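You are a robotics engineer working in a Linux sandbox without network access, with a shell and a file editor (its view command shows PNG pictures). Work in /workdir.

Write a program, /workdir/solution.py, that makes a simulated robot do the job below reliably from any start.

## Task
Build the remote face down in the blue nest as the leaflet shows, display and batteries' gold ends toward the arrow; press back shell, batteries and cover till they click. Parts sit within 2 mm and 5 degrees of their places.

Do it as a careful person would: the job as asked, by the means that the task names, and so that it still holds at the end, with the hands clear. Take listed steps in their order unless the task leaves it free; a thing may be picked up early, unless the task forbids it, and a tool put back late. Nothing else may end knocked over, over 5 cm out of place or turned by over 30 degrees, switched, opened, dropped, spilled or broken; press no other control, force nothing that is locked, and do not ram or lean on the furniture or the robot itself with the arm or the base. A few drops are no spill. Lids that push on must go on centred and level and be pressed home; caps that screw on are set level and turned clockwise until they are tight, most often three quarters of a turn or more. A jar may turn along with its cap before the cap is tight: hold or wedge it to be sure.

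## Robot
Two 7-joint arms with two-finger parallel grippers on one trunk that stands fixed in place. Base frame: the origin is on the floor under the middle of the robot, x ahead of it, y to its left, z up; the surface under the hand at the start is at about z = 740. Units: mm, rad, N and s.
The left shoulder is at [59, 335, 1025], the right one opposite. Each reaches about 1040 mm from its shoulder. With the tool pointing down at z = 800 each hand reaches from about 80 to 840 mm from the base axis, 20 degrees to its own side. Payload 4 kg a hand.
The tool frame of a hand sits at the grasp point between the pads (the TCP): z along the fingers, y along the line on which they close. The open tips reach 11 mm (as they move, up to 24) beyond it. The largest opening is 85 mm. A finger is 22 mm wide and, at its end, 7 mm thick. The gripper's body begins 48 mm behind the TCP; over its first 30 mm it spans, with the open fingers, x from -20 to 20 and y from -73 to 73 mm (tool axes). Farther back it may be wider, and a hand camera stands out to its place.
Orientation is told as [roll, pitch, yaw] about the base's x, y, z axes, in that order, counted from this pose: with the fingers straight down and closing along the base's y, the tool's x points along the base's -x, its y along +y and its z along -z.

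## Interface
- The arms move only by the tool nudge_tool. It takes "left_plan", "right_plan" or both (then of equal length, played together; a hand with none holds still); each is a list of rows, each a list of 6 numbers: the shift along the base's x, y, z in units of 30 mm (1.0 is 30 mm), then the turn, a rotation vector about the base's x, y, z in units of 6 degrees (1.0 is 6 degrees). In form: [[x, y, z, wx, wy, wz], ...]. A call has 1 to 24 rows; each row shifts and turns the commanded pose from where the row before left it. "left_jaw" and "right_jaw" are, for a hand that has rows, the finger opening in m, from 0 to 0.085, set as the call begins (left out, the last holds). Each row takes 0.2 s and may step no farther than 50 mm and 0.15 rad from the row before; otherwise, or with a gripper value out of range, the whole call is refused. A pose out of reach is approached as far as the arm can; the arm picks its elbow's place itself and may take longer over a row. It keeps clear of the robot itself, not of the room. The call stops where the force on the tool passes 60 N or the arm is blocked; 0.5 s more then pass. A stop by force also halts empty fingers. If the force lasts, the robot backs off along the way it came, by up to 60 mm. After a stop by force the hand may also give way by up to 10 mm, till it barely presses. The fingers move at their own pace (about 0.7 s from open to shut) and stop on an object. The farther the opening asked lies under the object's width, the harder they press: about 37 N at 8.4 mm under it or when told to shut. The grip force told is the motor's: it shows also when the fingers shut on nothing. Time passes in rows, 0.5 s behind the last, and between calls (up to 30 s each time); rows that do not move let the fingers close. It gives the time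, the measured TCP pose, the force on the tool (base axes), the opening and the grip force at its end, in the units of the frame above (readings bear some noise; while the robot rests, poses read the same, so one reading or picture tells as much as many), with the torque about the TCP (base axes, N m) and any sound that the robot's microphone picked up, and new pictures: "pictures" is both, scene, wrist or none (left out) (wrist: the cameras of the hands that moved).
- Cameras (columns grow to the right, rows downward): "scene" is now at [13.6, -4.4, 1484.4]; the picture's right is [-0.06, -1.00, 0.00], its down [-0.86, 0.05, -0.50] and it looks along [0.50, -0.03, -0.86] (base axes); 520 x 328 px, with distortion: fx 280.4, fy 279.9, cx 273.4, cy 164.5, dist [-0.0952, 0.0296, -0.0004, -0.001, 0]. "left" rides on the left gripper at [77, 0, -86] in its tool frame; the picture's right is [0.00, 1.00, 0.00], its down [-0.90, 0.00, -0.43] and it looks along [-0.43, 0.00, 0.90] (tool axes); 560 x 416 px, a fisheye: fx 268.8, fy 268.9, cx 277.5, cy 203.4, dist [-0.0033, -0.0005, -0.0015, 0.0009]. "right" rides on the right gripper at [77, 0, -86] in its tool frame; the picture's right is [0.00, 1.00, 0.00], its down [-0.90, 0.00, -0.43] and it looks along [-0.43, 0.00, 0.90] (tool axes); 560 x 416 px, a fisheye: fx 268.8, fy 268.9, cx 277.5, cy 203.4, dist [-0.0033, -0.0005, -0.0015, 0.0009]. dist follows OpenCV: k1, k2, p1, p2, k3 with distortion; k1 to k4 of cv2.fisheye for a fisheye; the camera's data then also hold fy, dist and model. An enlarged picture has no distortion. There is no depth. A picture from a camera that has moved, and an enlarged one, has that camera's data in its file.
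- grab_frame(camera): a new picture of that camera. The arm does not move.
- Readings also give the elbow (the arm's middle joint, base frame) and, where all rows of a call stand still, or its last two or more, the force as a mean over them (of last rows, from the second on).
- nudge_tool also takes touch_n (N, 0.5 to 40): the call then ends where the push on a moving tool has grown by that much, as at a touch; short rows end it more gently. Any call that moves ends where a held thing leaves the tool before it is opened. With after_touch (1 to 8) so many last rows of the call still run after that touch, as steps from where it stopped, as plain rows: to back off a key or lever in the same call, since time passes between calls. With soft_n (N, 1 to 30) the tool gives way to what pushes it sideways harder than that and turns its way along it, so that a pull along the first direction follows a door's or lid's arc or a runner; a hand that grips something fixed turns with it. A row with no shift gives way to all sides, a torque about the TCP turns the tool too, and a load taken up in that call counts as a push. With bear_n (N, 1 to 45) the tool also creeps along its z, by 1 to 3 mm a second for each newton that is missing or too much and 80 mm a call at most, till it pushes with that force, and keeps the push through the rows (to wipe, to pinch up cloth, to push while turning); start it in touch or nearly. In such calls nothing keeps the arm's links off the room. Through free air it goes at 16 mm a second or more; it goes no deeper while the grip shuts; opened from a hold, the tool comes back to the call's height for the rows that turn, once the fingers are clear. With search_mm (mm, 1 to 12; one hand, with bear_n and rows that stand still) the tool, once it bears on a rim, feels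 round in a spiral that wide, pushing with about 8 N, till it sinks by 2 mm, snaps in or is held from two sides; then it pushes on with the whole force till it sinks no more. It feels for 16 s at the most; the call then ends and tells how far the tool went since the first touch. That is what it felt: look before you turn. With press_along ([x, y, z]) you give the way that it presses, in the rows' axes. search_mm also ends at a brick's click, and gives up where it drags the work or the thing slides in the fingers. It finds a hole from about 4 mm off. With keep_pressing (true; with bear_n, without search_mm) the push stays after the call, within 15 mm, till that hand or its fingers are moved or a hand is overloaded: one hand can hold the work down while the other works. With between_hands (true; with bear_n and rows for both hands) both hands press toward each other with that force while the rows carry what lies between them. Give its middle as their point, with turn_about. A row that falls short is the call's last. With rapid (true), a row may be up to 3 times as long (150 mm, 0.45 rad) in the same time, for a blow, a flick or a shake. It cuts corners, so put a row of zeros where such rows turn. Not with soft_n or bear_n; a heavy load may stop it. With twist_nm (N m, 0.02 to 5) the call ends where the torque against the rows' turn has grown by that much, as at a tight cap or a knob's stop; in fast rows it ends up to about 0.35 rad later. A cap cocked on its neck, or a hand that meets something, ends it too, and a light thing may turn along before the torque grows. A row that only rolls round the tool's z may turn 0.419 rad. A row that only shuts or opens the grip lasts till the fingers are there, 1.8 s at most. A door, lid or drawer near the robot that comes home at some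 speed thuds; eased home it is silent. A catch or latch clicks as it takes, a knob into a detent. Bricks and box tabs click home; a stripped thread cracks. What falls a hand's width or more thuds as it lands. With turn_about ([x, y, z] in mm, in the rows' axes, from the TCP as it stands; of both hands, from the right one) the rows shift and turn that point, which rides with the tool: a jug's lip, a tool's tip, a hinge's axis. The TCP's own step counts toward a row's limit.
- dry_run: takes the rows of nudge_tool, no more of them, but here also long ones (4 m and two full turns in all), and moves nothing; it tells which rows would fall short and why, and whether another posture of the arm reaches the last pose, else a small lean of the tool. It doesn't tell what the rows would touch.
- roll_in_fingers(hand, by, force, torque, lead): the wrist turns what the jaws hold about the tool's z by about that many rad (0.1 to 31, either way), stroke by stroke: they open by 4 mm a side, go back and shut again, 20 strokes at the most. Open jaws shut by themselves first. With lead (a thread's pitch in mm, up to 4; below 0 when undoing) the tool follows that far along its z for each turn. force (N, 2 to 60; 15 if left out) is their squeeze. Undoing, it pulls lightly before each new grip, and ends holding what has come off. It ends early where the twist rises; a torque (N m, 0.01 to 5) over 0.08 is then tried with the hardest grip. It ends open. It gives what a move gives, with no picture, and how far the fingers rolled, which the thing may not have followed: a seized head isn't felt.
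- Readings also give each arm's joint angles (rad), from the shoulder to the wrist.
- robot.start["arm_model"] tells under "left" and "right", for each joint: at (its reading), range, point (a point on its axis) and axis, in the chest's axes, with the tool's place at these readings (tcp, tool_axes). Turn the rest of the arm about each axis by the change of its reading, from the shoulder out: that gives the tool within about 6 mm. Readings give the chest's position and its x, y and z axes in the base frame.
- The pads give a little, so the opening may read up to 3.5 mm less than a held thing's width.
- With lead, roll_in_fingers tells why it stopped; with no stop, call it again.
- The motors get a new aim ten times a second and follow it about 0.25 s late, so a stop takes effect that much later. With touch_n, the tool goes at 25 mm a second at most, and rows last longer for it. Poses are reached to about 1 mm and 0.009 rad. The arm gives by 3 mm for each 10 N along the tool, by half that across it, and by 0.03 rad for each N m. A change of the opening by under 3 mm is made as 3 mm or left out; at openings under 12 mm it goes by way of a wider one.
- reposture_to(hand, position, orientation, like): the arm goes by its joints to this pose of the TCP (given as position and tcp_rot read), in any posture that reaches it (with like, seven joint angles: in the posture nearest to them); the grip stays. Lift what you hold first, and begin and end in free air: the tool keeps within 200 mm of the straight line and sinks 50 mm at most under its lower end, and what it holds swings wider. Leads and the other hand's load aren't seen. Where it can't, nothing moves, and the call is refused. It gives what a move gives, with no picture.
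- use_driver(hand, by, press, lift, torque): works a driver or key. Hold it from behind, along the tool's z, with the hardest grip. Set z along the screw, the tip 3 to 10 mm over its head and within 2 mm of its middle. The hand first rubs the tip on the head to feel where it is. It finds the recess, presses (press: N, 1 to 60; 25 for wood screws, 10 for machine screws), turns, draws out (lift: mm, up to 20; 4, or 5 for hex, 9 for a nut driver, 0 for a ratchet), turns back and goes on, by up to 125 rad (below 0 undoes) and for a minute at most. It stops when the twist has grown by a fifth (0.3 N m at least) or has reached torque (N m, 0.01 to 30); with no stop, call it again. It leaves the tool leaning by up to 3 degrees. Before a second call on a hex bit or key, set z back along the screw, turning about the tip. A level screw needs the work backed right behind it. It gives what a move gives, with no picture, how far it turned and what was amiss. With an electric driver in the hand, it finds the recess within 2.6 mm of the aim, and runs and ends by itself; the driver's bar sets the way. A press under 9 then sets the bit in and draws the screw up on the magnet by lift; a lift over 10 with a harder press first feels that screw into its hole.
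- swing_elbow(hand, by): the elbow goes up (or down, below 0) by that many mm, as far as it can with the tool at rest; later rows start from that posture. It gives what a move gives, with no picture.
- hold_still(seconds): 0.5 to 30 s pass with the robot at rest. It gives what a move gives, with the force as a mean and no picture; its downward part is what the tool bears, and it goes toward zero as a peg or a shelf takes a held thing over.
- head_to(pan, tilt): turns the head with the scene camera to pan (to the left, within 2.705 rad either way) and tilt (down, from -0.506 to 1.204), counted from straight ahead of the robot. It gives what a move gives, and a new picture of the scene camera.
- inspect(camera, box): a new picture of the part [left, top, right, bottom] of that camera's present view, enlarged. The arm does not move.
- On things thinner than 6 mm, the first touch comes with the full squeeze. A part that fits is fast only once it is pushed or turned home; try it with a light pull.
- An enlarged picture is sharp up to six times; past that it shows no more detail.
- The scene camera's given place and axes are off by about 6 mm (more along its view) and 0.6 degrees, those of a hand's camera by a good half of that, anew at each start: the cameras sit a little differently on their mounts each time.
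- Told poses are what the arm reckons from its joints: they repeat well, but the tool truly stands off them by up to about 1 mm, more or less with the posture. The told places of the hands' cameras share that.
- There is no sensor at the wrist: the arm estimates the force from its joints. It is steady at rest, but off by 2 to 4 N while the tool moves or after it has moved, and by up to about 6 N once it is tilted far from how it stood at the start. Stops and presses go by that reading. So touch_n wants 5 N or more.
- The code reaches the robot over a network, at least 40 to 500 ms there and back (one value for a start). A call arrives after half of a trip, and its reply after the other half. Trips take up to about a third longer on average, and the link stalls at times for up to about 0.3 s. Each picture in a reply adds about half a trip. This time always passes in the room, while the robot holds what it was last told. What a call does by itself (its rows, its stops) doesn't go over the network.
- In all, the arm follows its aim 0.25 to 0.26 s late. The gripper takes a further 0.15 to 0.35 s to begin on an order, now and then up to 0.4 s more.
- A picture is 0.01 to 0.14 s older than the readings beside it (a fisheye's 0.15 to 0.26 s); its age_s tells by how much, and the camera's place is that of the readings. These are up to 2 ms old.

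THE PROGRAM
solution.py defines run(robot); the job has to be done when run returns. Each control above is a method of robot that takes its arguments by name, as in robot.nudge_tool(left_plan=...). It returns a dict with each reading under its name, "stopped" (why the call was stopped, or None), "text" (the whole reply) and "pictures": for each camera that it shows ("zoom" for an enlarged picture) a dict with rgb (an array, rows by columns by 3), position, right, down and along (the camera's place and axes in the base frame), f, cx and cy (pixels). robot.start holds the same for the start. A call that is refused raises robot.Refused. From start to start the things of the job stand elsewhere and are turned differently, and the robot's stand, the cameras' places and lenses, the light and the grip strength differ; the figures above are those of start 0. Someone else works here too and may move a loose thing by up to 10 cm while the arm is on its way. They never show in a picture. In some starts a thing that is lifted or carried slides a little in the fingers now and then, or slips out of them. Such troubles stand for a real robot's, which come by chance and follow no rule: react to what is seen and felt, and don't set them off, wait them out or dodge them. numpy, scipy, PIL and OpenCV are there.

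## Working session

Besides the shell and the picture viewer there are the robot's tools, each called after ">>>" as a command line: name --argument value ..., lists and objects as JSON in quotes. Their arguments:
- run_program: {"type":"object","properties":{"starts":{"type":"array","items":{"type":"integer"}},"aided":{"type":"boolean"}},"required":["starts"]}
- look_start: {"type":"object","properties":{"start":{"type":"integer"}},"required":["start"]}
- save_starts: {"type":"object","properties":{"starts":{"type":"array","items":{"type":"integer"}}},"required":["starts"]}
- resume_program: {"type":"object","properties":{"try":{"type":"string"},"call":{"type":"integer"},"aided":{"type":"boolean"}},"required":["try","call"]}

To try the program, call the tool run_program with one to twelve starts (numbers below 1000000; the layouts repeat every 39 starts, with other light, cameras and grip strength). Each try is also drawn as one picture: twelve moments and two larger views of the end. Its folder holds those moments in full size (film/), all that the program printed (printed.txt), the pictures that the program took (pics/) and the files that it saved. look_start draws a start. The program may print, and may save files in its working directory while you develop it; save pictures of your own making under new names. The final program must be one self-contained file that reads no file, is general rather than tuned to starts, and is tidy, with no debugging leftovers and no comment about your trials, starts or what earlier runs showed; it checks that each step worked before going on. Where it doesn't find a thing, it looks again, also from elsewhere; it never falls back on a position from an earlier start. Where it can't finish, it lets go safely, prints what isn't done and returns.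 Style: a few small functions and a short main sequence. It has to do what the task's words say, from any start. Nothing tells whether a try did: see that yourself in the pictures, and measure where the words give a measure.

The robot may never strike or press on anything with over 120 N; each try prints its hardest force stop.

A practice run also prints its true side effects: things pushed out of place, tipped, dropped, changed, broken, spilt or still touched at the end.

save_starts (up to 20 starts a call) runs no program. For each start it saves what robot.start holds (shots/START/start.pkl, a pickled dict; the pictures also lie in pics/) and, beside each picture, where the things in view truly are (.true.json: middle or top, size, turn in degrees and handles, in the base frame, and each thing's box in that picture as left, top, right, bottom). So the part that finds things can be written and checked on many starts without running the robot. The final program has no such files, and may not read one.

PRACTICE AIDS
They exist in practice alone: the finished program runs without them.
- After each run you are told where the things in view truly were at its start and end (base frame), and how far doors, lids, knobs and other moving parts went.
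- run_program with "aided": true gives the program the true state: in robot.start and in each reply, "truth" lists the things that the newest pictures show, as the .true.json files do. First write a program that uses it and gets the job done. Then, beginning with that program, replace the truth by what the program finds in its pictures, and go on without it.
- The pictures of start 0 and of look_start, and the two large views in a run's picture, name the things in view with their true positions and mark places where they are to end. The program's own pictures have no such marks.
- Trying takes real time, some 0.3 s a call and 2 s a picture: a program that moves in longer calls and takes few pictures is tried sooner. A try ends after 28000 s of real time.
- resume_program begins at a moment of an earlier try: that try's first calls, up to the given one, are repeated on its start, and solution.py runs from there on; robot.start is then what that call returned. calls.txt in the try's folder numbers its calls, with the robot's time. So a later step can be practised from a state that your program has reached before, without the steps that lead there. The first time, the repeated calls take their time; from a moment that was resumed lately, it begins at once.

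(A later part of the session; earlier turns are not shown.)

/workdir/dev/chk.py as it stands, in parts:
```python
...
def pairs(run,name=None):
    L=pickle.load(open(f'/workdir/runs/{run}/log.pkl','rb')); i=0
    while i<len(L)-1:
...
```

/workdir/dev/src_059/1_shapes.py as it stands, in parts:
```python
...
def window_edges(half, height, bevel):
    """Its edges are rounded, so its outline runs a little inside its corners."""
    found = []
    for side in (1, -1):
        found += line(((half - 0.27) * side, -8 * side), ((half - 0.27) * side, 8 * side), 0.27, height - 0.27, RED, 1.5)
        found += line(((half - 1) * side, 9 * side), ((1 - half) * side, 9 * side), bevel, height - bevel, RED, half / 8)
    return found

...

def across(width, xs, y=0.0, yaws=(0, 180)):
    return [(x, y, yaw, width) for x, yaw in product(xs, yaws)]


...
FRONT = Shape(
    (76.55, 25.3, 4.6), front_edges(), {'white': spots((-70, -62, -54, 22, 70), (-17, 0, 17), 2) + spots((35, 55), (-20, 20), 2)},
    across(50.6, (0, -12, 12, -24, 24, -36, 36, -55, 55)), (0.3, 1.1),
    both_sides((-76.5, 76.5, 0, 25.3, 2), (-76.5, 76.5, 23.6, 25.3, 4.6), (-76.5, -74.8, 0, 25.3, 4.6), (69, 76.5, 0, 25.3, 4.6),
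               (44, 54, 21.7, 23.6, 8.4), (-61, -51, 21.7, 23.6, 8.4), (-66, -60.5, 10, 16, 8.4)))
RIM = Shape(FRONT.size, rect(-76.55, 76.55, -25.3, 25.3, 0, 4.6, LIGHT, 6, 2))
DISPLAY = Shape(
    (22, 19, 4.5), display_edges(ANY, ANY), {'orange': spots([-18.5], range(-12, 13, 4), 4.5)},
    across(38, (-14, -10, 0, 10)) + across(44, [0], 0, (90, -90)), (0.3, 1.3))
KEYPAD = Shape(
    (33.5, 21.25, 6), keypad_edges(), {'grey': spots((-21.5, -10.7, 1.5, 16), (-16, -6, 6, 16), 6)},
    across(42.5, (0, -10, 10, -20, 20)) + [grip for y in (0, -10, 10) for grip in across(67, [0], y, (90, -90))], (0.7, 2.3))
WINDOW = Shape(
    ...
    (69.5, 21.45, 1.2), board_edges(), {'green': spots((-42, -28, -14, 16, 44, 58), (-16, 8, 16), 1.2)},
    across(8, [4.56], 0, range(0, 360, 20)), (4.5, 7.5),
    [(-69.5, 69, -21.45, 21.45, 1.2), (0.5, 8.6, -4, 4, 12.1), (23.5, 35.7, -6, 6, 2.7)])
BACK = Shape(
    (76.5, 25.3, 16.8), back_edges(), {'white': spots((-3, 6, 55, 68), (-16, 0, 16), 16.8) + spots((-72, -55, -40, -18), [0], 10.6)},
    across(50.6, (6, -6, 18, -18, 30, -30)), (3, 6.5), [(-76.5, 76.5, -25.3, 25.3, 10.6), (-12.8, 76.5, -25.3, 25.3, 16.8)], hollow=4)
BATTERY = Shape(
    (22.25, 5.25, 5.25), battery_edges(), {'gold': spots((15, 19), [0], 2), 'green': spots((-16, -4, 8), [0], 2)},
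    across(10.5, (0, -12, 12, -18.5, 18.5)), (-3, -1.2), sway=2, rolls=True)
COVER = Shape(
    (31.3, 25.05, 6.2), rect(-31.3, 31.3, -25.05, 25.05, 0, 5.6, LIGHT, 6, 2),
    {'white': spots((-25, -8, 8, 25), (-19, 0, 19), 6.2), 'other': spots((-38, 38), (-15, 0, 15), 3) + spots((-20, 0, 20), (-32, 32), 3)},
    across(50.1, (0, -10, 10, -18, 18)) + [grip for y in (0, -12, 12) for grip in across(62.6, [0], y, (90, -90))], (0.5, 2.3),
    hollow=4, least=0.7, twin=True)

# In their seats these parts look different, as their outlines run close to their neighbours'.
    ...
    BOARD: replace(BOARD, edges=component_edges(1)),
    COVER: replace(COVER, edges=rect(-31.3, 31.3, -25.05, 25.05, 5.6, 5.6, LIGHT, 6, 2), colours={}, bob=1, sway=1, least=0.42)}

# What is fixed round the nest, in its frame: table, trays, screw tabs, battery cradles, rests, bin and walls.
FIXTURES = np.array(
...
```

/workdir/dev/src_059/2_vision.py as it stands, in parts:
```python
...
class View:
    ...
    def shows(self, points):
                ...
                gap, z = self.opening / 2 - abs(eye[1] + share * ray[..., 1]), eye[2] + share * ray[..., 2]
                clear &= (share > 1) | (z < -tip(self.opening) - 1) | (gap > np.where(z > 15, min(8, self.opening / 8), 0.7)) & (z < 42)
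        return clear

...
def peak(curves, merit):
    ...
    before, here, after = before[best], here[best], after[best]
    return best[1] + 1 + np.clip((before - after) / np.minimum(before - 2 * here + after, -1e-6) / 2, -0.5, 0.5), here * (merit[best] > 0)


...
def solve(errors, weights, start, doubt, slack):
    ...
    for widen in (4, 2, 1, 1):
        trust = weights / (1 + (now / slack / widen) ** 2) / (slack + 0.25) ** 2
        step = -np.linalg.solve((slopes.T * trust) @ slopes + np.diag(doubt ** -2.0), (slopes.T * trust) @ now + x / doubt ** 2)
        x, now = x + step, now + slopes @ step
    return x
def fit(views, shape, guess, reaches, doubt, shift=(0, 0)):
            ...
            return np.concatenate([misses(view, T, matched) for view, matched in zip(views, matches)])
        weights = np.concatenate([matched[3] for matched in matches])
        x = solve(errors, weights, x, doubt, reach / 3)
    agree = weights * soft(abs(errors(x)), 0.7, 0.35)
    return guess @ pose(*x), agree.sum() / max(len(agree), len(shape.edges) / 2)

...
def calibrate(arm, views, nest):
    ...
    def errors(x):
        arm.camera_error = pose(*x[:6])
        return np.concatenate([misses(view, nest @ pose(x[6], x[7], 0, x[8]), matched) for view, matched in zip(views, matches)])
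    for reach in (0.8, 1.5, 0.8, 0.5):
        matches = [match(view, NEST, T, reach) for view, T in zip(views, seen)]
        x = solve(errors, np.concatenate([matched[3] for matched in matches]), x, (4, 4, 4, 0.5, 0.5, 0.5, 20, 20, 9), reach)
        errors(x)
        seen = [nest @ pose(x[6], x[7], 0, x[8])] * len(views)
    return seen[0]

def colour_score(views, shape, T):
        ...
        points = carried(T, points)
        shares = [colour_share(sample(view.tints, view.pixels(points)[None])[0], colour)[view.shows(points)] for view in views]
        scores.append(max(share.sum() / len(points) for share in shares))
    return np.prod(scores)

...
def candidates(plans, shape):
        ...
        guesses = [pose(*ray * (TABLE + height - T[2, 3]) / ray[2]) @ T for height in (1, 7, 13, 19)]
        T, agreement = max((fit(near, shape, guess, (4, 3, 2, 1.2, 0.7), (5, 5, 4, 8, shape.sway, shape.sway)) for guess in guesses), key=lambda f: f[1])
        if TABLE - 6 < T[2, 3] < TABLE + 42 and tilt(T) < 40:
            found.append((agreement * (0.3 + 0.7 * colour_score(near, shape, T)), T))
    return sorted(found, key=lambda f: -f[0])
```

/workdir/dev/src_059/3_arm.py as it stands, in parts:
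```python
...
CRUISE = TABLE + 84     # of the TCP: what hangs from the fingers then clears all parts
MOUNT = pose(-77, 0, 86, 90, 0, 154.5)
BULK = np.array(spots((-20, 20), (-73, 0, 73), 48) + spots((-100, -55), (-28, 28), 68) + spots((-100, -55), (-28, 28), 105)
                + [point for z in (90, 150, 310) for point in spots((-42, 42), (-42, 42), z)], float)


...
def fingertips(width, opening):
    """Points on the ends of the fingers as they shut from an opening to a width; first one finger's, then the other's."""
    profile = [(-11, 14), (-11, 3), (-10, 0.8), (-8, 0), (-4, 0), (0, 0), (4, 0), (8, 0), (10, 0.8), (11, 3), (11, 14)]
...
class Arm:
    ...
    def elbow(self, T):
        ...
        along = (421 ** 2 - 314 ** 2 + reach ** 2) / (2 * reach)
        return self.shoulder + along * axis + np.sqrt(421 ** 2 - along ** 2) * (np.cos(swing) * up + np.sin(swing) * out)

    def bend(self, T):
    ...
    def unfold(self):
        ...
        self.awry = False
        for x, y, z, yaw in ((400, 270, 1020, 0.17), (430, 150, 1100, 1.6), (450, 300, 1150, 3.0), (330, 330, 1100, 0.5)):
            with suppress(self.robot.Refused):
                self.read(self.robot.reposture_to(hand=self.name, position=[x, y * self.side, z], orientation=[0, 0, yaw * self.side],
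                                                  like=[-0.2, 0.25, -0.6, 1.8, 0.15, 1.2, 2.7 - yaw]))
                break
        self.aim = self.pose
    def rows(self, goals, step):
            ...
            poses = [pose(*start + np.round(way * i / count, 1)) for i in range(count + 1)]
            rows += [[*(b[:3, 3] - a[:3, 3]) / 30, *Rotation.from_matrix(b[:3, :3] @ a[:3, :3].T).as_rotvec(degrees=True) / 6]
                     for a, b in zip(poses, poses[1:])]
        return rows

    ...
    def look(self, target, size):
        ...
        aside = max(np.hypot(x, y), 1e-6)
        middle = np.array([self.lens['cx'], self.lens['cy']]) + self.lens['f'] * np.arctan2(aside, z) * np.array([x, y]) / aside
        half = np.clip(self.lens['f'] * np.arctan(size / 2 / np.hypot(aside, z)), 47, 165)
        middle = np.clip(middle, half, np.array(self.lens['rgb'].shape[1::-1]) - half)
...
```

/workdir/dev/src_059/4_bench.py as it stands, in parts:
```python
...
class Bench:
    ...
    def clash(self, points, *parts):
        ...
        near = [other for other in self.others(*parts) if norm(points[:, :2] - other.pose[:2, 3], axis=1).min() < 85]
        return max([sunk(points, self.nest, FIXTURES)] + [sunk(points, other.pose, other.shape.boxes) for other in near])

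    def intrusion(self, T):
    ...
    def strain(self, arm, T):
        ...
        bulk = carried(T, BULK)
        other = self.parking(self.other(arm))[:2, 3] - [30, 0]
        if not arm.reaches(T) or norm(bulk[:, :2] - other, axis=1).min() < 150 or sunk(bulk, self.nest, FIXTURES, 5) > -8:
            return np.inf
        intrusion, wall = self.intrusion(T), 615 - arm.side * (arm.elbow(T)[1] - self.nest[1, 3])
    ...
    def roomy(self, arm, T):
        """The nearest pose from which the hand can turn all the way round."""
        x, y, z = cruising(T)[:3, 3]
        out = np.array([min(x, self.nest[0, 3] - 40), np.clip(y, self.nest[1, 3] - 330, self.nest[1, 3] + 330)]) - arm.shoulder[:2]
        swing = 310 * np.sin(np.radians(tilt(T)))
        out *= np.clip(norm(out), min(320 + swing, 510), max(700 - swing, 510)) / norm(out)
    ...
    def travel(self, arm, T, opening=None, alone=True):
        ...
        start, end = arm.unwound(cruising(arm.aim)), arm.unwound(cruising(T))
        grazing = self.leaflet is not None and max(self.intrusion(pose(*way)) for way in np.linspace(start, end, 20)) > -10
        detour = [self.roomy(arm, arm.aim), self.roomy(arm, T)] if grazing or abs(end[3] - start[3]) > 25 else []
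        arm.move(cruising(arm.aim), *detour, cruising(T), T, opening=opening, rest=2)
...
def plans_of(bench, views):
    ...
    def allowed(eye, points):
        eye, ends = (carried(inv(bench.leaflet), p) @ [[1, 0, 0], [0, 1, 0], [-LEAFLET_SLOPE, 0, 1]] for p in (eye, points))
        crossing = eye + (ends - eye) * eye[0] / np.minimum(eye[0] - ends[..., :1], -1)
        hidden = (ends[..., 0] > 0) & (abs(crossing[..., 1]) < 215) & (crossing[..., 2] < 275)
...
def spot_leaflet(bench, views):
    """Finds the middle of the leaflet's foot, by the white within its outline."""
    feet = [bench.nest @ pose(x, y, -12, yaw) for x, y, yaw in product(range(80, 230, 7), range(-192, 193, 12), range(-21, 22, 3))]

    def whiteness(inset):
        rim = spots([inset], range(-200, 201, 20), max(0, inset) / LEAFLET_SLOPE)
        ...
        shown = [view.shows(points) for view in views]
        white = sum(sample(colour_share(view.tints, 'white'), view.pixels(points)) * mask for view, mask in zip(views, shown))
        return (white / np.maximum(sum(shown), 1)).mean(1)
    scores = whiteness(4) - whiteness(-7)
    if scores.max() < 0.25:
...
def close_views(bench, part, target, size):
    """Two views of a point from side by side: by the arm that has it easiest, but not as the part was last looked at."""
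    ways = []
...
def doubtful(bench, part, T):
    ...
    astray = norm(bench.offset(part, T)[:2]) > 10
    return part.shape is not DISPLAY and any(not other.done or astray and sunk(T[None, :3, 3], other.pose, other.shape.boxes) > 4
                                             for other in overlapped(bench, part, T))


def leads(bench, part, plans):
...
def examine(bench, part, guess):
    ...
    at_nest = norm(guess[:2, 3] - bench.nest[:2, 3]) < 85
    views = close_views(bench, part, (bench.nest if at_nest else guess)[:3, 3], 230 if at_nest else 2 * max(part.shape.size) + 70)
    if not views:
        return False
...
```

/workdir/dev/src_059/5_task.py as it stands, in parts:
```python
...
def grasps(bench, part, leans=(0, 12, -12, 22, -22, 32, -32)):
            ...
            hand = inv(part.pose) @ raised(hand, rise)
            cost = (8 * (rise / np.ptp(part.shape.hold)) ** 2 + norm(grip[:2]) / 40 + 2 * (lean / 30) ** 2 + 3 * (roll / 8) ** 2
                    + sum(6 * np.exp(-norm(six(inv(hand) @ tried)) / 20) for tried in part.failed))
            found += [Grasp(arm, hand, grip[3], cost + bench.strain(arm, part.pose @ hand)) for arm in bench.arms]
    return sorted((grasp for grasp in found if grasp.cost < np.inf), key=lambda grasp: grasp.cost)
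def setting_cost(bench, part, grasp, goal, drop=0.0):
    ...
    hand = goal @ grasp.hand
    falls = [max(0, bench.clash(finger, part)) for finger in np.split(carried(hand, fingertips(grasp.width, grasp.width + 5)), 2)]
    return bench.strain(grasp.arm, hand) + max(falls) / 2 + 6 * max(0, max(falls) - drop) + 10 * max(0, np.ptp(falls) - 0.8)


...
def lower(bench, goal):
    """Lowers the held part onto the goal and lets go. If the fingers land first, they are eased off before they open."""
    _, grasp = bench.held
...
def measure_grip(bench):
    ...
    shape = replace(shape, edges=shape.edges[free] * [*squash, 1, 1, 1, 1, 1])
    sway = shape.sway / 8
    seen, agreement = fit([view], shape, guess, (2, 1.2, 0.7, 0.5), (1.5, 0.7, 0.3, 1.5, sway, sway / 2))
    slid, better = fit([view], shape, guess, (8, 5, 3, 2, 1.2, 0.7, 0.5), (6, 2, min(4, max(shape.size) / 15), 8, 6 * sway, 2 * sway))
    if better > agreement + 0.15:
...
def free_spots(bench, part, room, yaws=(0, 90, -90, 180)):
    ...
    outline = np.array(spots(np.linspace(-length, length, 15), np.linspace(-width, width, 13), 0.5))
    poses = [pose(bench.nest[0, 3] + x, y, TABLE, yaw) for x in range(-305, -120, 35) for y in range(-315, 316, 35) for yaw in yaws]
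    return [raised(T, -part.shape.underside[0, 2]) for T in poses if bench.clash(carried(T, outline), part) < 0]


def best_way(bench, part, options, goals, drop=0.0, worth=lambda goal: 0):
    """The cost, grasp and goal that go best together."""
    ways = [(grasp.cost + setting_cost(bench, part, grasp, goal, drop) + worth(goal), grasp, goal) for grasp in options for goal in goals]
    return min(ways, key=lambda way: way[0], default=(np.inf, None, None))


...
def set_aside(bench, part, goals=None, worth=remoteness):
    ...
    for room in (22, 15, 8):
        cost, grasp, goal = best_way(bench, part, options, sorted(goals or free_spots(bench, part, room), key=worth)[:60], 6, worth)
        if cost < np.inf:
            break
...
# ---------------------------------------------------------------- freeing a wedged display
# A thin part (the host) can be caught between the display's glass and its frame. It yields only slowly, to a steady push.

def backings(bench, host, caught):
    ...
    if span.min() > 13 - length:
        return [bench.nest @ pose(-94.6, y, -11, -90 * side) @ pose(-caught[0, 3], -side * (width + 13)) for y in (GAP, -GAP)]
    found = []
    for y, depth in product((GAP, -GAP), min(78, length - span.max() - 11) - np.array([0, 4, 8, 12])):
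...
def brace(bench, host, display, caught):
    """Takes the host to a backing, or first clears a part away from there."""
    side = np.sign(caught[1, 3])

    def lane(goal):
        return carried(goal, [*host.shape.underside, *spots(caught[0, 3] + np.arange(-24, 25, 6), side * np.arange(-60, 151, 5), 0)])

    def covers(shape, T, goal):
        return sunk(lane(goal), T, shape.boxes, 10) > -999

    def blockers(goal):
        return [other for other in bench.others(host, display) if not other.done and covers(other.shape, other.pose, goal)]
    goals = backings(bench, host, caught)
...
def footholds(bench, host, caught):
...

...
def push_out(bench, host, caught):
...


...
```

```bash
cd /workdir && cat > /tmp/tidy1.py <<'EOF'
exec(open('dev/ed.py').read())
sub('1_shapes.py', [
("""    found = []
    for side in (1, -1):
        found += line(((half - 0.27) * side, -8 * side), ((half - 0.27) * side, 8 * side), 0.27, height - 0.27, RED, 1.5)
        found += line(((half - 1) * side, 9 * side), ((1 - half) * side, 9 * side), bevel, height - bevel, RED, half / 8)
""", """    found, face, end = [], half - 0.27, half - 1
    for side in (1, -1):
        found += line((face * side, -8 * side), (face * side, 8 * side), 0.27, height - 0.27, RED, 1.5)
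        found += line((end * side, 9 * side), (-end * side, 9 * side), bevel, height - bevel, RED, half / 8)
"""),
("""def across(width, xs, y=0.0, yaws=(0, 180)):
    return [(x, y, yaw, width) for x, yaw in product(xs, yaws)]
""", """def across(width, xs, yaws=(0, 180)):
    return [(x, 0.0, yaw, width) for x, yaw in product(xs, yaws)]


def endwise(length, ys):
    return [(0, y, yaw, length) for y, yaw in product(ys, (90, -90))]
"""),
("""    (76.55, 25.3, 4.6), front_edges(), {'white': spots((-70, -62, -54, 22, 70), (-17, 0, 17), 2) + spots((35, 55), (-20, 20), 2)},
""", """    (76.55, 25.3, 4.6), front_edges(),
    {'white': spots((-70, -62, -54, 22, 70), (-17, 0, 17), 2) + spots((35, 55), (-20, 20), 2)},
"""),
("""    both_sides((-76.5, 76.5, 0, 25.3, 2), (-76.5, 76.5, 23.6, 25.3, 4.6), (-76.5, -74.8, 0, 25.3, 4.6), (69, 76.5, 0, 25.3, 4.6),
               (44, 54, 21.7, 23.6, 8.4), (-61, -51, 21.7, 23.6, 8.4), (-66, -60.5, 10, 16, 8.4)))
""", """    both_sides((-76.5, 76.5, 0, 25.3, 2), (-76.5, 76.5, 23.6, 25.3, 4.6), (-76.5, -74.8, 0, 25.3, 4.6),
               (69, 76.5, 0, 25.3, 4.6), (44, 54, 21.7, 23.6, 8.4), (-61, -51, 21.7, 23.6, 8.4),
               (-66, -60.5, 10, 16, 8.4)))
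"""),
("across(44, [0], 0, (90, -90))", "endwise(44, [0])"),
("[grip for y in (0, -10, 10) for grip in across(67, [0], y, (90, -90))]", "endwise(67, (0, -10, 10))"),
("across(8, [4.56], 0, range(0, 360, 20))", "across(8, [4.56], range(0, 360, 20))"),
("""    (76.5, 25.3, 16.8), back_edges(), {'white': spots((-3, 6, 55, 68), (-16, 0, 16), 16.8) + spots((-72, -55, -40, -18), [0], 10.6)},
    across(50.6, (6, -6, 18, -18, 30, -30)), (3, 6.5), [(-76.5, 76.5, -25.3, 25.3, 10.6), (-12.8, 76.5, -25.3, 25.3, 16.8)], hollow=4)
""", """    (76.5, 25.3, 16.8), back_edges(),
    {'white': spots((-3, 6, 55, 68), (-16, 0, 16), 16.8) + spots((-72, -55, -40, -18), [0], 10.6)},
    across(50.6, (6, -6, 18, -18, 30, -30)), (3, 6.5),
    [(-76.5, 76.5, -25.3, 25.3, 10.6), (-12.8, 76.5, -25.3, 25.3, 16.8)], hollow=4)
"""),
("""    {'white': spots((-25, -8, 8, 25), (-19, 0, 19), 6.2), 'other': spots((-38, 38), (-15, 0, 15), 3) + spots((-20, 0, 20), (-32, 32), 3)},
    across(50.1, (0, -10, 10, -18, 18)) + [grip for y in (0, -12, 12) for grip in across(62.6, [0], y, (90, -90))], (0.5, 2.3),
    hollow=4, least=0.7, twin=True)
""", """    {'white': spots((-25, -8, 8, 25), (-19, 0, 19), 6.2),
     'other': spots((-38, 38), (-15, 0, 15), 3) + spots((-20, 0, 20), (-32, 32), 3)},
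    across(50.1, (0, -10, 10, -18, 18)) + endwise(62.6, (0, -12, 12)), (0.5, 2.3), hollow=4, least=0.7, twin=True)
"""),
("""    COVER: replace(COVER, edges=rect(-31.3, 31.3, -25.05, 25.05, 5.6, 5.6, LIGHT, 6, 2), colours={}, bob=1, sway=1, least=0.42)}
""", """    COVER: replace(COVER, edges=rect(-31.3, 31.3, -25.05, 25.05, 5.6, 5.6, LIGHT, 6, 2),
                   colours={}, bob=1, sway=1, least=0.42)}
"""),
])
sub('2_vision.py', [
("""                clear &= (share > 1) | (z < -tip(self.opening) - 1) | (gap > np.where(z > 15, min(8, self.opening / 8), 0.7)) & (z < 42)
""", """                between = (gap > np.where(z > 15, min(8, self.opening / 8), 0.7)) & (z < 42)
                clear &= (share > 1) | (z < -tip(self.opening) - 1) | between
"""),
("""    return best[1] + 1 + np.clip((before - after) / np.minimum(before - 2 * here + after, -1e-6) / 2, -0.5, 0.5), here * (merit[best] > 0)
""", """    fraction = np.clip((before - after) / np.minimum(before - 2 * here + after, -1e-6) / 2, -0.5, 0.5)
    return best[1] + 1 + fraction, here * (merit[best] > 0)
"""),
("""        trust = weights / (1 + (now / slack / widen) ** 2) / (slack + 0.25) ** 2
        step = -np.linalg.solve((slopes.T * trust) @ slopes + np.diag(doubt ** -2.0), (slopes.T * trust) @ now + x / doubt ** 2)
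""", """        trusted = slopes.T * (weights / (1 + (now / slack / widen) ** 2) / (slack + 0.25) ** 2)
        step = -np.linalg.solve(trusted @ slopes + np.diag(doubt ** -2.0), trusted @ now + x / doubt ** 2)
"""),
("""        arm.camera_error = pose(*x[:6])
        return np.concatenate([misses(view, nest @ pose(x[6], x[7], 0, x[8]), matched) for view, matched in zip(views, matches)])
""", """        arm.camera_error, T = pose(*x[:6]), nest @ pose(x[6], x[7], 0, x[8])
        return np.concatenate([misses(view, T, matched) for view, matched in zip(views, matches)])
"""),
("""        x = solve(errors, np.concatenate([matched[3] for matched in matches]), x, (4, 4, 4, 0.5, 0.5, 0.5, 20, 20, 9), reach)
        errors(x)
        seen = [nest @ pose(x[6], x[7], 0, x[8])] * len(views)
""", """        weights = np.concatenate([matched[3] for matched in matches])
        x = solve(errors, weights, x, (4, 4, 4, 0.5, 0.5, 0.5, 20, 20, 9), reach)
        arm.camera_error, seen = pose(*x[:6]), [nest @ pose(x[6], x[7], 0, x[8])] * len(views)
"""),
("""        shares = [colour_share(sample(view.tints, view.pixels(points)[None])[0], colour)[view.shows(points)] for view in views]
""", """        shares = [colour_share(sample(view.tints, view.pixels(points)[None])[0], colour)[view.shows(points)]
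                  for view in views]
"""),
("""        T, agreement = max((fit(near, shape, guess, (4, 3, 2, 1.2, 0.7), (5, 5, 4, 8, shape.sway, shape.sway)) for guess in guesses), key=lambda f: f[1])
""", """        fits = [fit(near, shape, guess, (4, 3, 2, 1.2, 0.7), (5, 5, 4, 8, shape.sway, shape.sway)) for guess in guesses]
        T, agreement = max(fits, key=lambda fitted: fitted[1])
"""),
("return sorted(found, key=lambda f: -f[0])", "return sorted(found, key=lambda candidate: -candidate[0])"),
])
sub('3_arm.py', [
("""BULK = np.array(spots((-20, 20), (-73, 0, 73), 48) + spots((-100, -55), (-28, 28), 68) + spots((-100, -55), (-28, 28), 105)
                + [point for z in (90, 150, 310) for point in spots((-42, 42), (-42, 42), z)], float)
""", """BULK = np.array([*product((-20, 20), (-73, 0, 73), [48]), *product((-100, -55), (-28, 28), (68, 105)),
                 *product((-42, 42), (-42, 42), (90, 150, 310))], float)
"""),
("MOUNT = pose(-77, 0, 86, 90, 0, 154.5)\n", "MOUNT = pose(-77, 0, 86, 90, 0, 154.5)      # the camera, in the hand's frame\n"),
('''"""Points on the ends of the fingers as they shut from an opening to a width; first one finger's, then the other's."""''',
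 '''"""Points on the ends of the fingers as they shut from an opening to a width, finger by finger."""'''),
("""        return self.shoulder + along * axis + np.sqrt(421 ** 2 - along ** 2) * (np.cos(swing) * up + np.sin(swing) * out)
""", """        radius = np.sqrt(421 ** 2 - along ** 2)
        return self.shoulder + along * axis + radius * (np.cos(swing) * up + np.sin(swing) * out)
"""),
("""        for x, y, z, yaw in ((400, 270, 1020, 0.17), (430, 150, 1100, 1.6), (450, 300, 1150, 3.0), (330, 330, 1100, 0.5)):
            with suppress(self.robot.Refused):
                self.read(self.robot.reposture_to(hand=self.name, position=[x, y * self.side, z], orientation=[0, 0, yaw * self.side],
                                                  like=[-0.2, 0.25, -0.6, 1.8, 0.15, 1.2, 2.7 - yaw]))
""", """        for x, y, z, yaw in READY:
            with suppress(self.robot.Refused):
                self.read(self.robot.reposture_to(
                    hand=self.name, position=[x, y * self.side, z], orientation=[0, 0, yaw * self.side],
                    like=[-0.2, 0.25, -0.6, 1.8, 0.15, 1.2, 2.7 - yaw]))
"""),
("BULK = np.array(", "READY = (400, 270, 1020, 0.17), (430, 150, 1100, 1.6), (450, 300, 1150, 3.0), (330, 330, 1100, 0.5)    # yaw in rad\nBULK = np.array("),
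("""            rows += [[*(b[:3, 3] - a[:3, 3]) / 30, *Rotation.from_matrix(b[:3, :3] @ a[:3, :3].T).as_rotvec(degrees=True) / 6]
                     for a, b in zip(poses, poses[1:])]
""", """            for a, b in zip(poses, poses[1:]):
                turn = Rotation.from_matrix(b[:3, :3] @ a[:3, :3].T).as_rotvec(degrees=True)
                rows.append([*(b[:3, 3] - a[:3, 3]) / 30, *turn / 6])
"""),
("""        middle = np.array([self.lens['cx'], self.lens['cy']]) + self.lens['f'] * np.arctan2(aside, z) * np.array([x, y]) / aside
""", """        radius = self.lens['f'] * np.arctan2(aside, z)
        middle = np.array([self.lens['cx'], self.lens['cy']]) + radius * np.array([x, y]) / aside
"""),
])
sub('4_bench.py', [
("""        return max([sunk(points, self.nest, FIXTURES)] + [sunk(points, other.pose, other.shape.boxes) for other in near])
""", """        depths = [sunk(points, other.pose, other.shape.boxes) for other in near]
        return max([sunk(points, self.nest, FIXTURES), *depths])
"""),
("""        other = self.parking(self.other(arm))[:2, 3] - [30, 0]
        if not arm.reaches(T) or norm(bulk[:, :2] - other, axis=1).min() < 150 or sunk(bulk, self.nest, FIXTURES, 5) > -8:
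""", """        apart = norm(bulk[:, :2] - self.parking(self.other(arm))[:2, 3] + [30, 0], axis=1).min()
        if not arm.reaches(T) or apart < 150 or sunk(bulk, self.nest, FIXTURES, 5) > -8:
"""),
("""        x, y, z = cruising(T)[:3, 3]
        out = np.array([min(x, self.nest[0, 3] - 40), np.clip(y, self.nest[1, 3] - 330, self.nest[1, 3] + 330)]) - arm.shoulder[:2]
""", """        (x, y, z), (far, middle) = cruising(T)[:3, 3], self.nest[:2, 3]
        out = np.array([min(x, far - 40), np.clip(y, middle - 330, middle + 330)]) - arm.shoulder[:2]
"""),
("""        grazing = self.leaflet is not None and max(self.intrusion(pose(*way)) for way in np.linspace(start, end, 20)) > -10
""", """        straight = (pose(*way) for way in np.linspace(start, end, 20))
        grazing = self.leaflet is not None and max(map(self.intrusion, straight)) > -10
"""),
("""        eye, ends = (carried(inv(bench.leaflet), p) @ [[1, 0, 0], [0, 1, 0], [-LEAFLET_SLOPE, 0, 1]] for p in (eye, points))
""", """        shear = [[1, 0, 0], [0, 1, 0], [-LEAFLET_SLOPE, 0, 1]]
        eye, ends = carried(inv(bench.leaflet), eye) @ shear, carried(inv(bench.leaflet), points) @ shear
"""),
("""    feet = [bench.nest @ pose(x, y, -12, yaw) for x, y, yaw in product(range(80, 230, 7), range(-192, 193, 12), range(-21, 22, 3))]
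""", """    feet = [bench.nest @ pose(x, y, -12, yaw)
            for x, y, yaw in product(range(80, 230, 7), range(-192, 193, 12), range(-21, 22, 3))]
"""),
("""        white = sum(sample(colour_share(view.tints, 'white'), view.pixels(points)) * mask for view, mask in zip(views, shown))
""", """        white = sum(sample(colour_share(view.tints, 'white'), view.pixels(points)) * mask
                    for view, mask in zip(views, shown))
"""),
('''"""Two views of a point from side by side: by the arm that has it easiest, but not as the part was last looked at."""''',
 '''"""Two views of a point from side by side: the easiest to take, but not those that were last taken of the part."""'''),
("""    return part.shape is not DISPLAY and any(not other.done or astray and sunk(T[None, :3, 3], other.pose, other.shape.boxes) > 4
                                             for other in overlapped(bench, part, T))
""", """    return part.shape is not DISPLAY and any(
        not other.done or astray and sunk(T[None, :3, 3], other.pose, other.shape.boxes) > 4
        for other in overlapped(bench, part, T))
"""),
("""    views = close_views(bench, part, (bench.nest if at_nest else guess)[:3, 3], 230 if at_nest else 2 * max(part.shape.size) + 70)
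""", """    middle, size = (bench.nest, 230) if at_nest else (guess, 2 * max(part.shape.size) + 70)
    views = close_views(bench, part, middle[:3, 3], size)
"""),
])
sub('5_task.py', [
("""            cost = (8 * (rise / np.ptp(part.shape.hold)) ** 2 + norm(grip[:2]) / 40 + 2 * (lean / 30) ** 2 + 3 * (roll / 8) ** 2
                    + sum(6 * np.exp(-norm(six(inv(hand) @ tried)) / 20) for tried in part.failed))
""", """            cost = 8 * (rise / np.ptp(part.shape.hold)) ** 2 + norm(grip[:2]) / 40
            cost += 2 * (lean / 30) ** 2 + 3 * (roll / 8) ** 2
            cost += sum(6 * np.exp(-norm(six(inv(hand) @ tried)) / 20) for tried in part.failed)
"""),
("""    falls = [max(0, bench.clash(finger, part)) for finger in np.split(carried(hand, fingertips(grasp.width, grasp.width + 5)), 2)]
    return bench.strain(grasp.arm, hand) + max(falls) / 2 + 6 * max(0, max(falls) - drop) + 10 * max(0, np.ptp(falls) - 0.8)
""", """    fingers = np.split(carried(hand, fingertips(grasp.width, grasp.width + 5)), 2)
    least, most = sorted(max(0, bench.clash(finger, part)) for finger in fingers)
    return bench.strain(grasp.arm, hand) + most / 2 + 6 * max(0, most - drop) + 10 * max(0, most - least - 0.8)
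"""),
('''"""Lowers the held part onto the goal and lets go. If the fingers land first, they are eased off before they open."""''',
 '''"""Lowers the held part onto the goal and lets go. Fingers that land first are eased off before they open."""'''),
("""    sway = shape.sway / 8
""", """    sway, bob = shape.sway / 8, min(4, max(shape.size) / 15)
"""),
("(6, 2, min(4, max(shape.size) / 15), 8, 6 * sway, 2 * sway))", "(6, 2, bob, 8, 6 * sway, 2 * sway))"),
("""    poses = [pose(bench.nest[0, 3] + x, y, TABLE, yaw) for x in range(-305, -120, 35) for y in range(-315, 316, 35) for yaw in yaws]
""", """    poses = [pose(bench.nest[0, 3] + x, y, TABLE, yaw)
             for x, y, yaw in product(range(-305, -120, 35), range(-315, 316, 35), yaws)]
"""),
("""    ways = [(grasp.cost + setting_cost(bench, part, grasp, goal, drop) + worth(goal), grasp, goal) for grasp in options for goal in goals]
""", """    ways = [(grasp.cost + setting_cost(bench, part, grasp, goal, drop) + worth(goal), grasp, goal)
            for grasp, goal in product(options, goals)]
"""),
("""        cost, grasp, goal = best_way(bench, part, options, sorted(goals or free_spots(bench, part, room), key=worth)[:60], 6, worth)
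""", """        nearest = sorted(goals or free_spots(bench, part, room), key=worth)[:60]
        cost, grasp, goal = best_way(bench, part, options, nearest, 6, worth)
"""),
("# A thin part (the host) can be caught between the display's glass and its frame. It yields only slowly, to a steady push.",
 "# A thin part (the host) can be caught between the display's glass and its frame. It yields only to a steady push."),
("""        return [bench.nest @ pose(-94.6, y, -11, -90 * side) @ pose(-caught[0, 3], -side * (width + 13)) for y in (GAP, -GAP)]
""", """        square = pose(yaw=-90 * side) @ pose(-caught[0, 3], -side * (width + 13))
        return [bench.nest @ pose(-94.6, y, -11) @ square for y in (GAP, -GAP)]
"""),
("""    side = np.sign(caught[1, 3])

    def lane(goal):
        return carried(goal, [*host.shape.underside, *spots(caught[0, 3] + np.arange(-24, 25, 6), side * np.arange(-60, 151, 5), 0)])

    def covers(shape, T, goal):
        return sunk(lane(goal), T, shape.boxes, 10) > -999

    def blockers(goal):
        return [other for other in bench.others(host, display) if not other.done and covers(other.shape, other.pose, goal)]
""", """    lane = spots(caught[0, 3] + np.arange(-24, 25, 6), np.sign(caught[1, 3]) * np.arange(-60, 151, 5), 0)
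    loose = [other for other in bench.others(host, display) if not other.done]

    def covers(shape, T, goal):
        return sunk(carried(goal, [*host.shape.underside, *lane]), T, shape.boxes, 10) > -999

    def blockers(goal):
        return [other for other in loose if covers(other.shape, other.pose, goal)]
"""),
("""        if all(abs(sunk(carried(hand, fingertips(opening, opening)), np.eye(4), host.shape.boxes, rim)) < 0.5 for rim in (0.5, -0.5)):
""", """        tips = carried(hand, fingertips(opening, opening))
        if all(abs(sunk(tips, np.eye(4), host.shape.boxes, rim)) < 0.5 for rim in (0.5, -0.5)):
"""),
("""    ways = [(arm, *hold) for hold in list(footholds(bench, host, caught))[:2] for arm in bench.arms if bench.strain(arm, hold[0]) < np.inf]
""", """    holds = list(footholds(bench, host, caught))[:2]
    ways = [(arm, *hold) for hold, arm in product(holds, bench.arms) if bench.strain(arm, hold[0]) < np.inf]
"""),
("""    return next((other for other in bench.others(part) if not other.done and not rides(other, part)
                 and (on_nest(bench, other) or lies_on(other, part) or tangled(other, part) or tangled(part, other))), None)
""", """    for other in bench.others(part):
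        hinders = on_nest(bench, other) or lies_on(other, part) or tangled(other, part) or tangled(part, other)
        if hinders and not other.done and not rides(other, part):
            return other
    return None
"""),
("""    return np.hypot(x, y) < 2.2 and z < part.proud + 2.5 and abs(yaw) < 4 + 2 * part.shape.rolls and np.hypot(pitch, roll) < 12
""", """    straight = abs(yaw) < 4 + 2 * part.shape.rolls and np.hypot(pitch, roll) < 12
    return straight and np.hypot(x, y) < 2.2 and z < part.proud + 2.5
"""),
('''"""Presses a part on the nest home or sets it in anew. If that will not do, takes it off, to see what is under it."""''',
 '''"""Presses a part on the nest home or sets it in anew. If that will not do, takes it off to see under it."""'''),
("""    except (Setback, bench.robot.Refused) as setback:""", """    except (Setback, bench.robot.Refused, ValueError) as setback:"""),
])
EOF
python /tmp/tidy1.py && awk 'length>120 {print FILENAME":"FNR": "$0}' src/[1-5]_*.py; ./build.sh; cat dev/fake.py | head -60
```

```text
1529 solution.py
"""fake(RUN) -> a Bench as after take_stock, from the debug log"""
exec(open('/workdir/dev/chk.py').read())
import re
def fake(run):
    txt=open(f'/workdir/runs/{run}/dbg.txt').read()
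    nums=lambda s:[float(x) for x in s.split()]
    class R: start=None
    R.start={'pictures':{'left':None,'right':None},'text':''}
    for h,s in (('left',1),('right',-1)): R.start.update({h+'_position':[370,280*s,1020],h+'_tcp_rot':[0,0,.3*s],h+'_grip_width':85,h+'_joint angles':[0,0,0,0,0,1,0]})
    b=Bench(R)
    m=re.search(r'^nest \[(.*?)\] leaflet \[(.*?)\]',txt,re.M); b.nest=b.shell=pose(*nums(m[1])); b.leaflet=b.nest@pose(*nums(m[2]))
    for p in b.parts:
        m=re.search(r'^    '+p.name+r' (\w+) \[(.*?)\]',txt,re.M)
        if m: p.shape=globals()[m[1]]; p.pose=b.nest@pose(*nums(m[2]))
    return b
```

```bash
cd /workdir && cat dev/chk.py; cat dev/src_059/[1-5]_*.py > /tmp/old_sol.py; cat > /tmp/equiv.py <<'EOF'
import sys,pickle,re,numpy as np,cv2
def load(p):
    g={'__name__':'m'}; import types; m=types.ModuleType('m'+str(len(sys.modules))); sys.modules[m.__name__]=m; exec(open(p).read(),m.__dict__); return m
out=[]
for p in ('/tmp/old_sol.py','/workdir/solution.py'):
    m=load(p); r=[]
    for k,v in vars(m).items():
        if isinstance(v,m.Shape): r+= [v.edges,v.boxes,np.array(v.grips,float),np.array(v.hold),np.array([v.least,v.hollow,v.sway,v.bob])]+[np.array(c) for c in v.colours.values()]
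    r.append(np.array(sorted(map(tuple,m.BULK))))
    run='059_start54'; txt=open(f'/workdir/runs/{run}/dbg.txt').read(); nums=lambda s:[float(x) for x in s.split()]
    class R: start={'pictures':{'left':None,'right':None},'text':''}
    for h,s in (('left',1),('right',-1)): R.start.update({h+'_position':[370,280*s,1020],h+'_tcp_rot':[0,0,.3*s],h+'_grip_width':85,h+'_joint angles':[0,0,0,0,0,1,0]})
    b=m.Bench(R)
    q=re.search(r'^nest \[(.*?)\] leaflet \[(.*?)\]',txt,re.M); b.nest=b.shell=m.pose(*nums(q[1])); b.leaflet=b.nest@m.pose(*nums(q[2]))
    for part in b.parts:
        q=re.search(r'^    '+part.name+r' (\w+) \[(.*?)\]',txt,re.M); part.shape=getattr(m,q[1]); part.pose=b.nest@m.pose(*nums(q[2]))
    for part in b.parts:
        gs=m.grasps(b,part); r.append(np.array([g.cost for g in gs]))
        r.append(np.array([m.best_way(b,part,gs[:20],b.seats(part),part.drop)[0]]))
        r.append(np.array([b.parts.index(x) if (x:=m.in_the_way(b,part)) else -1]))
        r.append(b.roomy(b.arms[0],gs[0].hand)); 
    r.append(np.array(m.free_spots(b,b.parts[0],22)))
    r.append(np.array(b.arms[0].rows([m.pose(500,100,900,100,10,5)],40)))
    for c in (m.pose(20,10,-2,15),m.pose(60,-12,-2,40)):
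        r.append(np.array(m.backings(b,b.parts[0],c))); r.append(np.array([h[0] for h in m.footholds(b,b.parts[0],c)]))
    L=pickle.load(open(f'/workdir/runs/{run}/log.pkl','rb'))
    def view(z):
        a=b.arms[z['hand']=='right']; a.pose,a.opening=z['H'],z['jaw']
        return m.View(dict(z,rgb=cv2.imdecode(z['rgb'],1)),a)
    vs=[view(z) for z in L[8:13]]
    r.append(m.calibrate(b.arms[0],vs,b.nest)); r.append(b.arms[0].camera_error)
    vs=[view(z) for z in L[:8]]; m.spot_leaflet(b,vs); r.append(b.leaflet)
    pl=m.plans_of(b,vs[:3]); r.append(np.array([x[0] for x in m.leads(b,b.parts[2],pl)]))
    out.append(r)
print(len(out[0]),len(out[1]))
for i,(a,c) in enumerate(zip(*out)):
    if a.shape!=c.shape or not np.allclose(a,c,atol=1e-6): print('DIFF',i,a.shape,c.shape)
print('ok')
EOF
python /tmp/equiv.py
```

```text
exec(open('/workdir/dev/off.py').read())
def V(z):
    z=dict(z); z['rgb']=rgb(z); a=FakeArm(); a.camera_error=z['cal']; a.opening=z['jaw']; a.pose=z['H']; return View(z,a)
def pairs(run,name=None):
    L=pickle.load(open(f'/workdir/runs/{run}/log.pkl','rb')); i=0
    while i<len(L)-1:
        F=[f for f in L[i]['fits'] if f[0]=='check' and name in (None,f[1])]
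        if F: yield i,[V(L[i]),V(L[i+1])],F; i+=1
        i+=1
def nestof(run): return true_nest(int(run.split('start')[1]))
def runs(*pats): return sorted(f.split('/')[-2] for p in pats for f in glob.glob(f'/workdir/runs/{p}/log.pkl'))
def multi(views, shape, guess, doubt):
    tries=[fit(views,shape,guess@pose(x,y),(1.2,.7,.5),doubt) for x,y in product((-1.3,0,1.3),repeat=2)]
    return max(tries+[fit(views,shape,guess,(4,3,2,1.2,.7,.5),doubt)],key=lambda f:f[1])
115 115
ok
```

```bash
cd /workdir
./build.sh debug
```

```text
1626 solution.py
```

>>> run_program --starts '[156,163,133,149,164,131,140]'

```text
start 156: the program ran to its end; ended at 2521 s after 993 calls; force stops 0; side effects: none; picture: runs/060_start156/film.png
truly, at the start (base frame, mm): front shell middle [703.0, 242.0, 757.0], turned 122.0 degrees; rubber keypad middle [466.0, 88.0, 743.0], turned 180.0 degrees; display middle [725.0, 275.0, 754.0], turned -90.0 degrees; circuit board middle [653.0, 429.0, 750.0], turned -125.0 degrees; infrared window middle [676.0, -205.0, 749.0], turned -86.0 degrees; back shell middle [674.0, -80.0, 753.0], turned -85.0 degrees; small battery middle [627.0, -156.0, 757.0], turned -90.0 degrees; small battery middle [627.0, -231.0, 757.0], turned -90.0 degrees; battery cover middle [702.0, -355.0, 743.0], turned 117.0 degrees
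truly, at the end (base frame, mm): front shell middle [291.0, -317.0, 745.0], turned -77.0 degrees; rubber keypad middle [466.0, 88.0, 743.0], turned 180.0 degrees; display middle [261.0, -365.0, 742.0], turned 69.0 degrees; circuit board middle [653.0, 429.0, 750.0], turned -125.0 degrees; infrared window middle [676.0, -205.0, 749.0], turned -86.0 degrees; back shell middle [675.0, -85.0, 753.0], turned -81.0 degrees; small battery middle [627.0, -156.0, 757.0], turned -90.0 degrees; small battery middle [627.0, -231.0, 757.0], turned -90.0 degrees; battery cover middle [702.0, -355.0, 743.0], turned 117.0 degrees
Not in place: front shell, display, keypad, infrared window,

start 163: the program ran to its end; ended at 1706 s after 522 calls; force stops 0; side effects: none; picture: runs/060_start163/film.png
truly, at the start (base frame, mm): front shell middle [657.0, 246.0, 756.0], turned 174.0 degrees; rubber keypad middle [639.0, -13.0, 747.0], turned -95.0 degrees; display middle [675.0, 275.0, 754.0], turned -90.0 degrees; circuit board middle [688.0, 465.0, 746.0], turned 60.0 degrees; back shell middle [410.0, -185.0, 749.0], turned 173.0 degrees; small battery middle [577.0, -156.0, 757.0], turned -90.0 degrees; small battery middle [577.0, -231.0, 757.0], turned -90.0 degrees; battery cover middle [460.0, 72.0, 743.0], turned 9.0 degrees
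truly, at the end (base frame, mm): front shell middle [625.0, 60.0, 756.0], turned -90.0 degrees; rubber keypad middle [612.0, 60.0, 754.0], turned -90.0 degrees; display middle [670.0, 60.0, 755.0], turned -90.0 degrees; circuit board middle [624.0, 60.0, 763.0], turned -90.0 degrees; back shell middle [625.0, 60.0, 765.0], turned -90.0 degrees; small battery middle [579.0, 48.0, 766.0], turned -89.0 degrees; small battery middle [579.0, 72.0, 766.0], turned -91.0 degrees; battery cover middle [580.0, 60.0, 770.0], turned -90.0 degrees
The remote is built.

start 133: the program ran to its end; ended at 2226 s after 936 calls; force stops 0; side effects: none; picture: runs/060_start133/film.png
truly, at the start (base frame, mm): front shell middle [671.0, 294.0, 756.0], turned -139.0 degrees; rubber keypad middle [601.0, 88.0, 755.0], turned 164.0 degrees; display middle [675.0, 325.0, 754.0], turned -90.0 degrees; circuit board middle [523.0, 400.0, 750.0], turned -19.0 degrees; infrared window middle [622.0, -153.0, 749.0], turned -98.0 degrees; back shell middle [625.0, -25.0, 753.0], turned -90.0 degrees; small battery middle [577.0, -106.0, 757.0], turned -90.0 degrees; small battery middle [577.0, -181.0, 757.0], turned -90.0 degrees; battery cover middle [439.0, -244.0, 743.0], turned -109.0 degrees
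truly, at the end (base frame, mm): front shell middle [625.0, 110.0, 756.0], turned -90.0 degrees; rubber keypad middle [611.0, 110.0, 754.0], turned -90.0 degrees; display middle [670.0, 112.0, 755.0], turned -90.0 degrees; circuit board middle [624.0, 110.0, 764.0], turned -90.0 degrees; infrared window middle [697.0, 111.0, 760.0], turned -90.0 degrees; back shell middle [625.0, 110.0, 765.0], turned -90.0 degrees; small battery middle [579.0, 98.0, 766.0], turned -91.0 degrees; small battery middle [579.0, 122.0, 766.0], turned -89.0 degrees; battery cover middle [580.0, 110.0, 770.0], turned -91.0 degrees
The remote is built.

start 149: the program ran to its end; ended at 1454 s after 498 calls; force stops 0; side effects: none; picture: runs/060_start149/film.png
truly, at the start (base frame, mm): front shell middle [697.0, 317.0, 757.0], turned -90.0 degrees; rubber keypad middle [588.0, 166.0, 750.0], turned -80.0 degrees; display middle [725.0, 325.0, 755.0], turned -90.0 degrees; circuit board middle [433.0, 220.0, 746.0], turned 151.0 degrees; infrared window middle [625.0, -73.0, 749.0], turned -99.0 degrees; back shell middle [660.0, 17.0, 752.0], turned -77.0 degrees; small battery middle [627.0, -106.0, 757.0], turned -90.0 degrees; small battery middle [627.0, -181.0, 757.0], turned -90.0 degrees; battery cover middle [478.0, -117.0, 743.0], turned -105.0 degrees
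truly, at the end (base frame, mm): front shell middle [675.0, 111.0, 756.0], turned -90.0 degrees; rubber keypad middle [662.0, 110.0, 754.0], turned -90.0 degrees; display middle [721.0, 110.0, 755.0], turned -90.0 degrees; circuit board middle [674.0, 111.0, 763.0], turned -90.0 degrees; infrared window middle [748.0, 111.0, 759.0], turned -91.0 degrees; back shell middle [675.0, 111.0, 765.0], turned -90.0 degrees; small battery middle [629.0, 99.0, 766.0], turned -91.0 degrees; small battery middle [629.0, 123.0, 766.0], turned -91.0 degrees; battery cover middle [630.0, 111.0, 770.0], turned -90.0 degrees
The remote is built.

start 164: the program ran to its end; ended at 904 s after 431 calls; force stops 0; side effects: none; picture: runs/060_start164/film.png
truly, at the start (base frame, mm): front shell middle [625.0, 195.0, 756.0], turned -90.0 degrees; rubber keypad middle [412.0, 161.0, 743.0], turned -94.0 degrees; display middle [675.0, 276.0, 757.0], turned -90.0 degrees; circuit board middle [642.0, 306.0, 755.0], turned 90.0 degrees; infrared window middle [624.0, -215.0, 749.0], turned -104.0 degrees; back shell middle [568.0, -58.0, 753.0], turned 79.0 degrees; small battery middle [577.0, -156.0, 757.0], turned -90.0 degrees; small battery middle [577.0, -231.0, 757.0], turned -90.0 degrees; battery cover middle [787.0, -265.0, 743.0], turned 73.0 degrees; leaflet middle [879.0, 190.0, 873.0], turned -100.0 degrees
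truly, at the end (base frame, mm): front shell middle [625.0, 60.0, 756.0], turned -90.0 degrees; rubber keypad middle [612.0, 60.0, 754.0], turned -90.0 degrees; display middle [671.0, 60.0, 755.0], turned -90.0 degrees; circuit board middle [508.0, -43.0, 746.0], turned -180.0 degrees; infrared window middle [425.0, 1.0, 742.0], turned 0.0 degrees; back shell middle [354.0, -105.0, 749.0], turned -90.0 degrees; small battery middle [577.0, -156.0, 757.0], turned -90.0 degrees; small battery middle [577.0, -231.0, 757.0], turned -90.0 degrees; battery cover middle [787.0, -265.0, 743.0], turned 73.0 degrees
Not in place: infrared window, circuit board, back shell, fi

start 131: the program ran to its end; ended at 1115 s after 522 calls; force stops 0; side effects: none; picture: runs/060_start131/film.png
truly, at the start (base frame, mm): front shell middle [492.0, 287.0, 744.0], turned 17.0 degrees; rubber keypad middle [563.0, 153.0, 743.0], turned -121.0 degrees; display middle [775.0, 325.0, 754.0], turned -90.0 degrees; circuit board middle [744.0, 309.0, 759.0], turned 119.0 degrees; infrared window middle [721.0, -141.0, 749.0], turned -86.0 degrees; back shell middle [531.0, -66.0, 749.0], turned -148.0 degrees; small battery middle [677.0, -106.0, 757.0], turned -90.0 degrees; small battery middle [677.0, -181.0, 757.0], turned -90.0 degrees; battery cover middle [729.0, 162.0, 753.0], turned 51.0 degrees
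truly, at the end (base frame, mm): front shell middle [725.0, 110.0, 756.0], turned -90.0 degrees; rubber keypad middle [712.0, 110.0, 754.0], turned -90.0 degrees; display middle [770.0, 110.0, 755.0], turned -90.0 degrees; circuit board middle [724.0, 110.0, 763.0], turned -90.0 degrees; infrared window middle [798.0, 110.0, 760.0], turned -90.0 degrees; back shell middle [725.0, 110.0, 765.0], turned -90.0 degrees; small battery middle [679.0, 98.0, 766.0], turned -91.0 degrees; small battery middle [679.0, 122.0, 766.0], turned -91.0 degrees; battery cover middle [680.0, 110.0, 770.0], turned -90.0 degrees
The remote is built.

start 140: the program ran to its end; ended at 1045 s after 466 calls; force stops 0; side effects: none; picture: runs/060_start140/film.png
truly, at the start (base frame, mm): front shell middle [477.0, -39.0, 744.0], turned -5.0 degrees; rubber keypad middle [724.0, 358.0, 743.0], turned -8.0 degrees; display middle [675.0, 175.0, 754.0], turned -90.0 degrees; circuit board middle [690.0, 218.0, 758.0], turned -14.0 degrees; infrared window middle [605.0, -291.0, 749.0], turned -66.0 degrees; back shell middle [407.0, -408.0, 749.0], turned 72.0 degrees; small battery middle [577.0, -256.0, 757.0], turned -90.0 degrees; small battery middle [577.0, -331.0, 757.0], turned -90.0 degrees; battery cover middle [610.0, -13.0, 755.0], turned -154.0 degrees
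truly, at the end (base frame, mm): front shell middle [625.0, -40.0, 756.0], turned -90.0 degrees; rubber keypad middle [613.0, -40.0, 754.0], turned -90.0 degrees; display middle [670.0, -40.0, 755.0], turned -91.0 degrees; circuit board middle [625.0, -40.0, 764.0], turned -90.0 degrees; back shell middle [625.0, -40.0, 765.0], turned -90.0 degrees; small battery middle [579.0, -52.0, 766.0], turned -91.0 degrees; small battery middle [579.0, -28.0, 766.0], turned -91.0 degrees; battery cover middle [580.0, -40.0, 770.0], turned 89.0 degrees
The remote is built.
```

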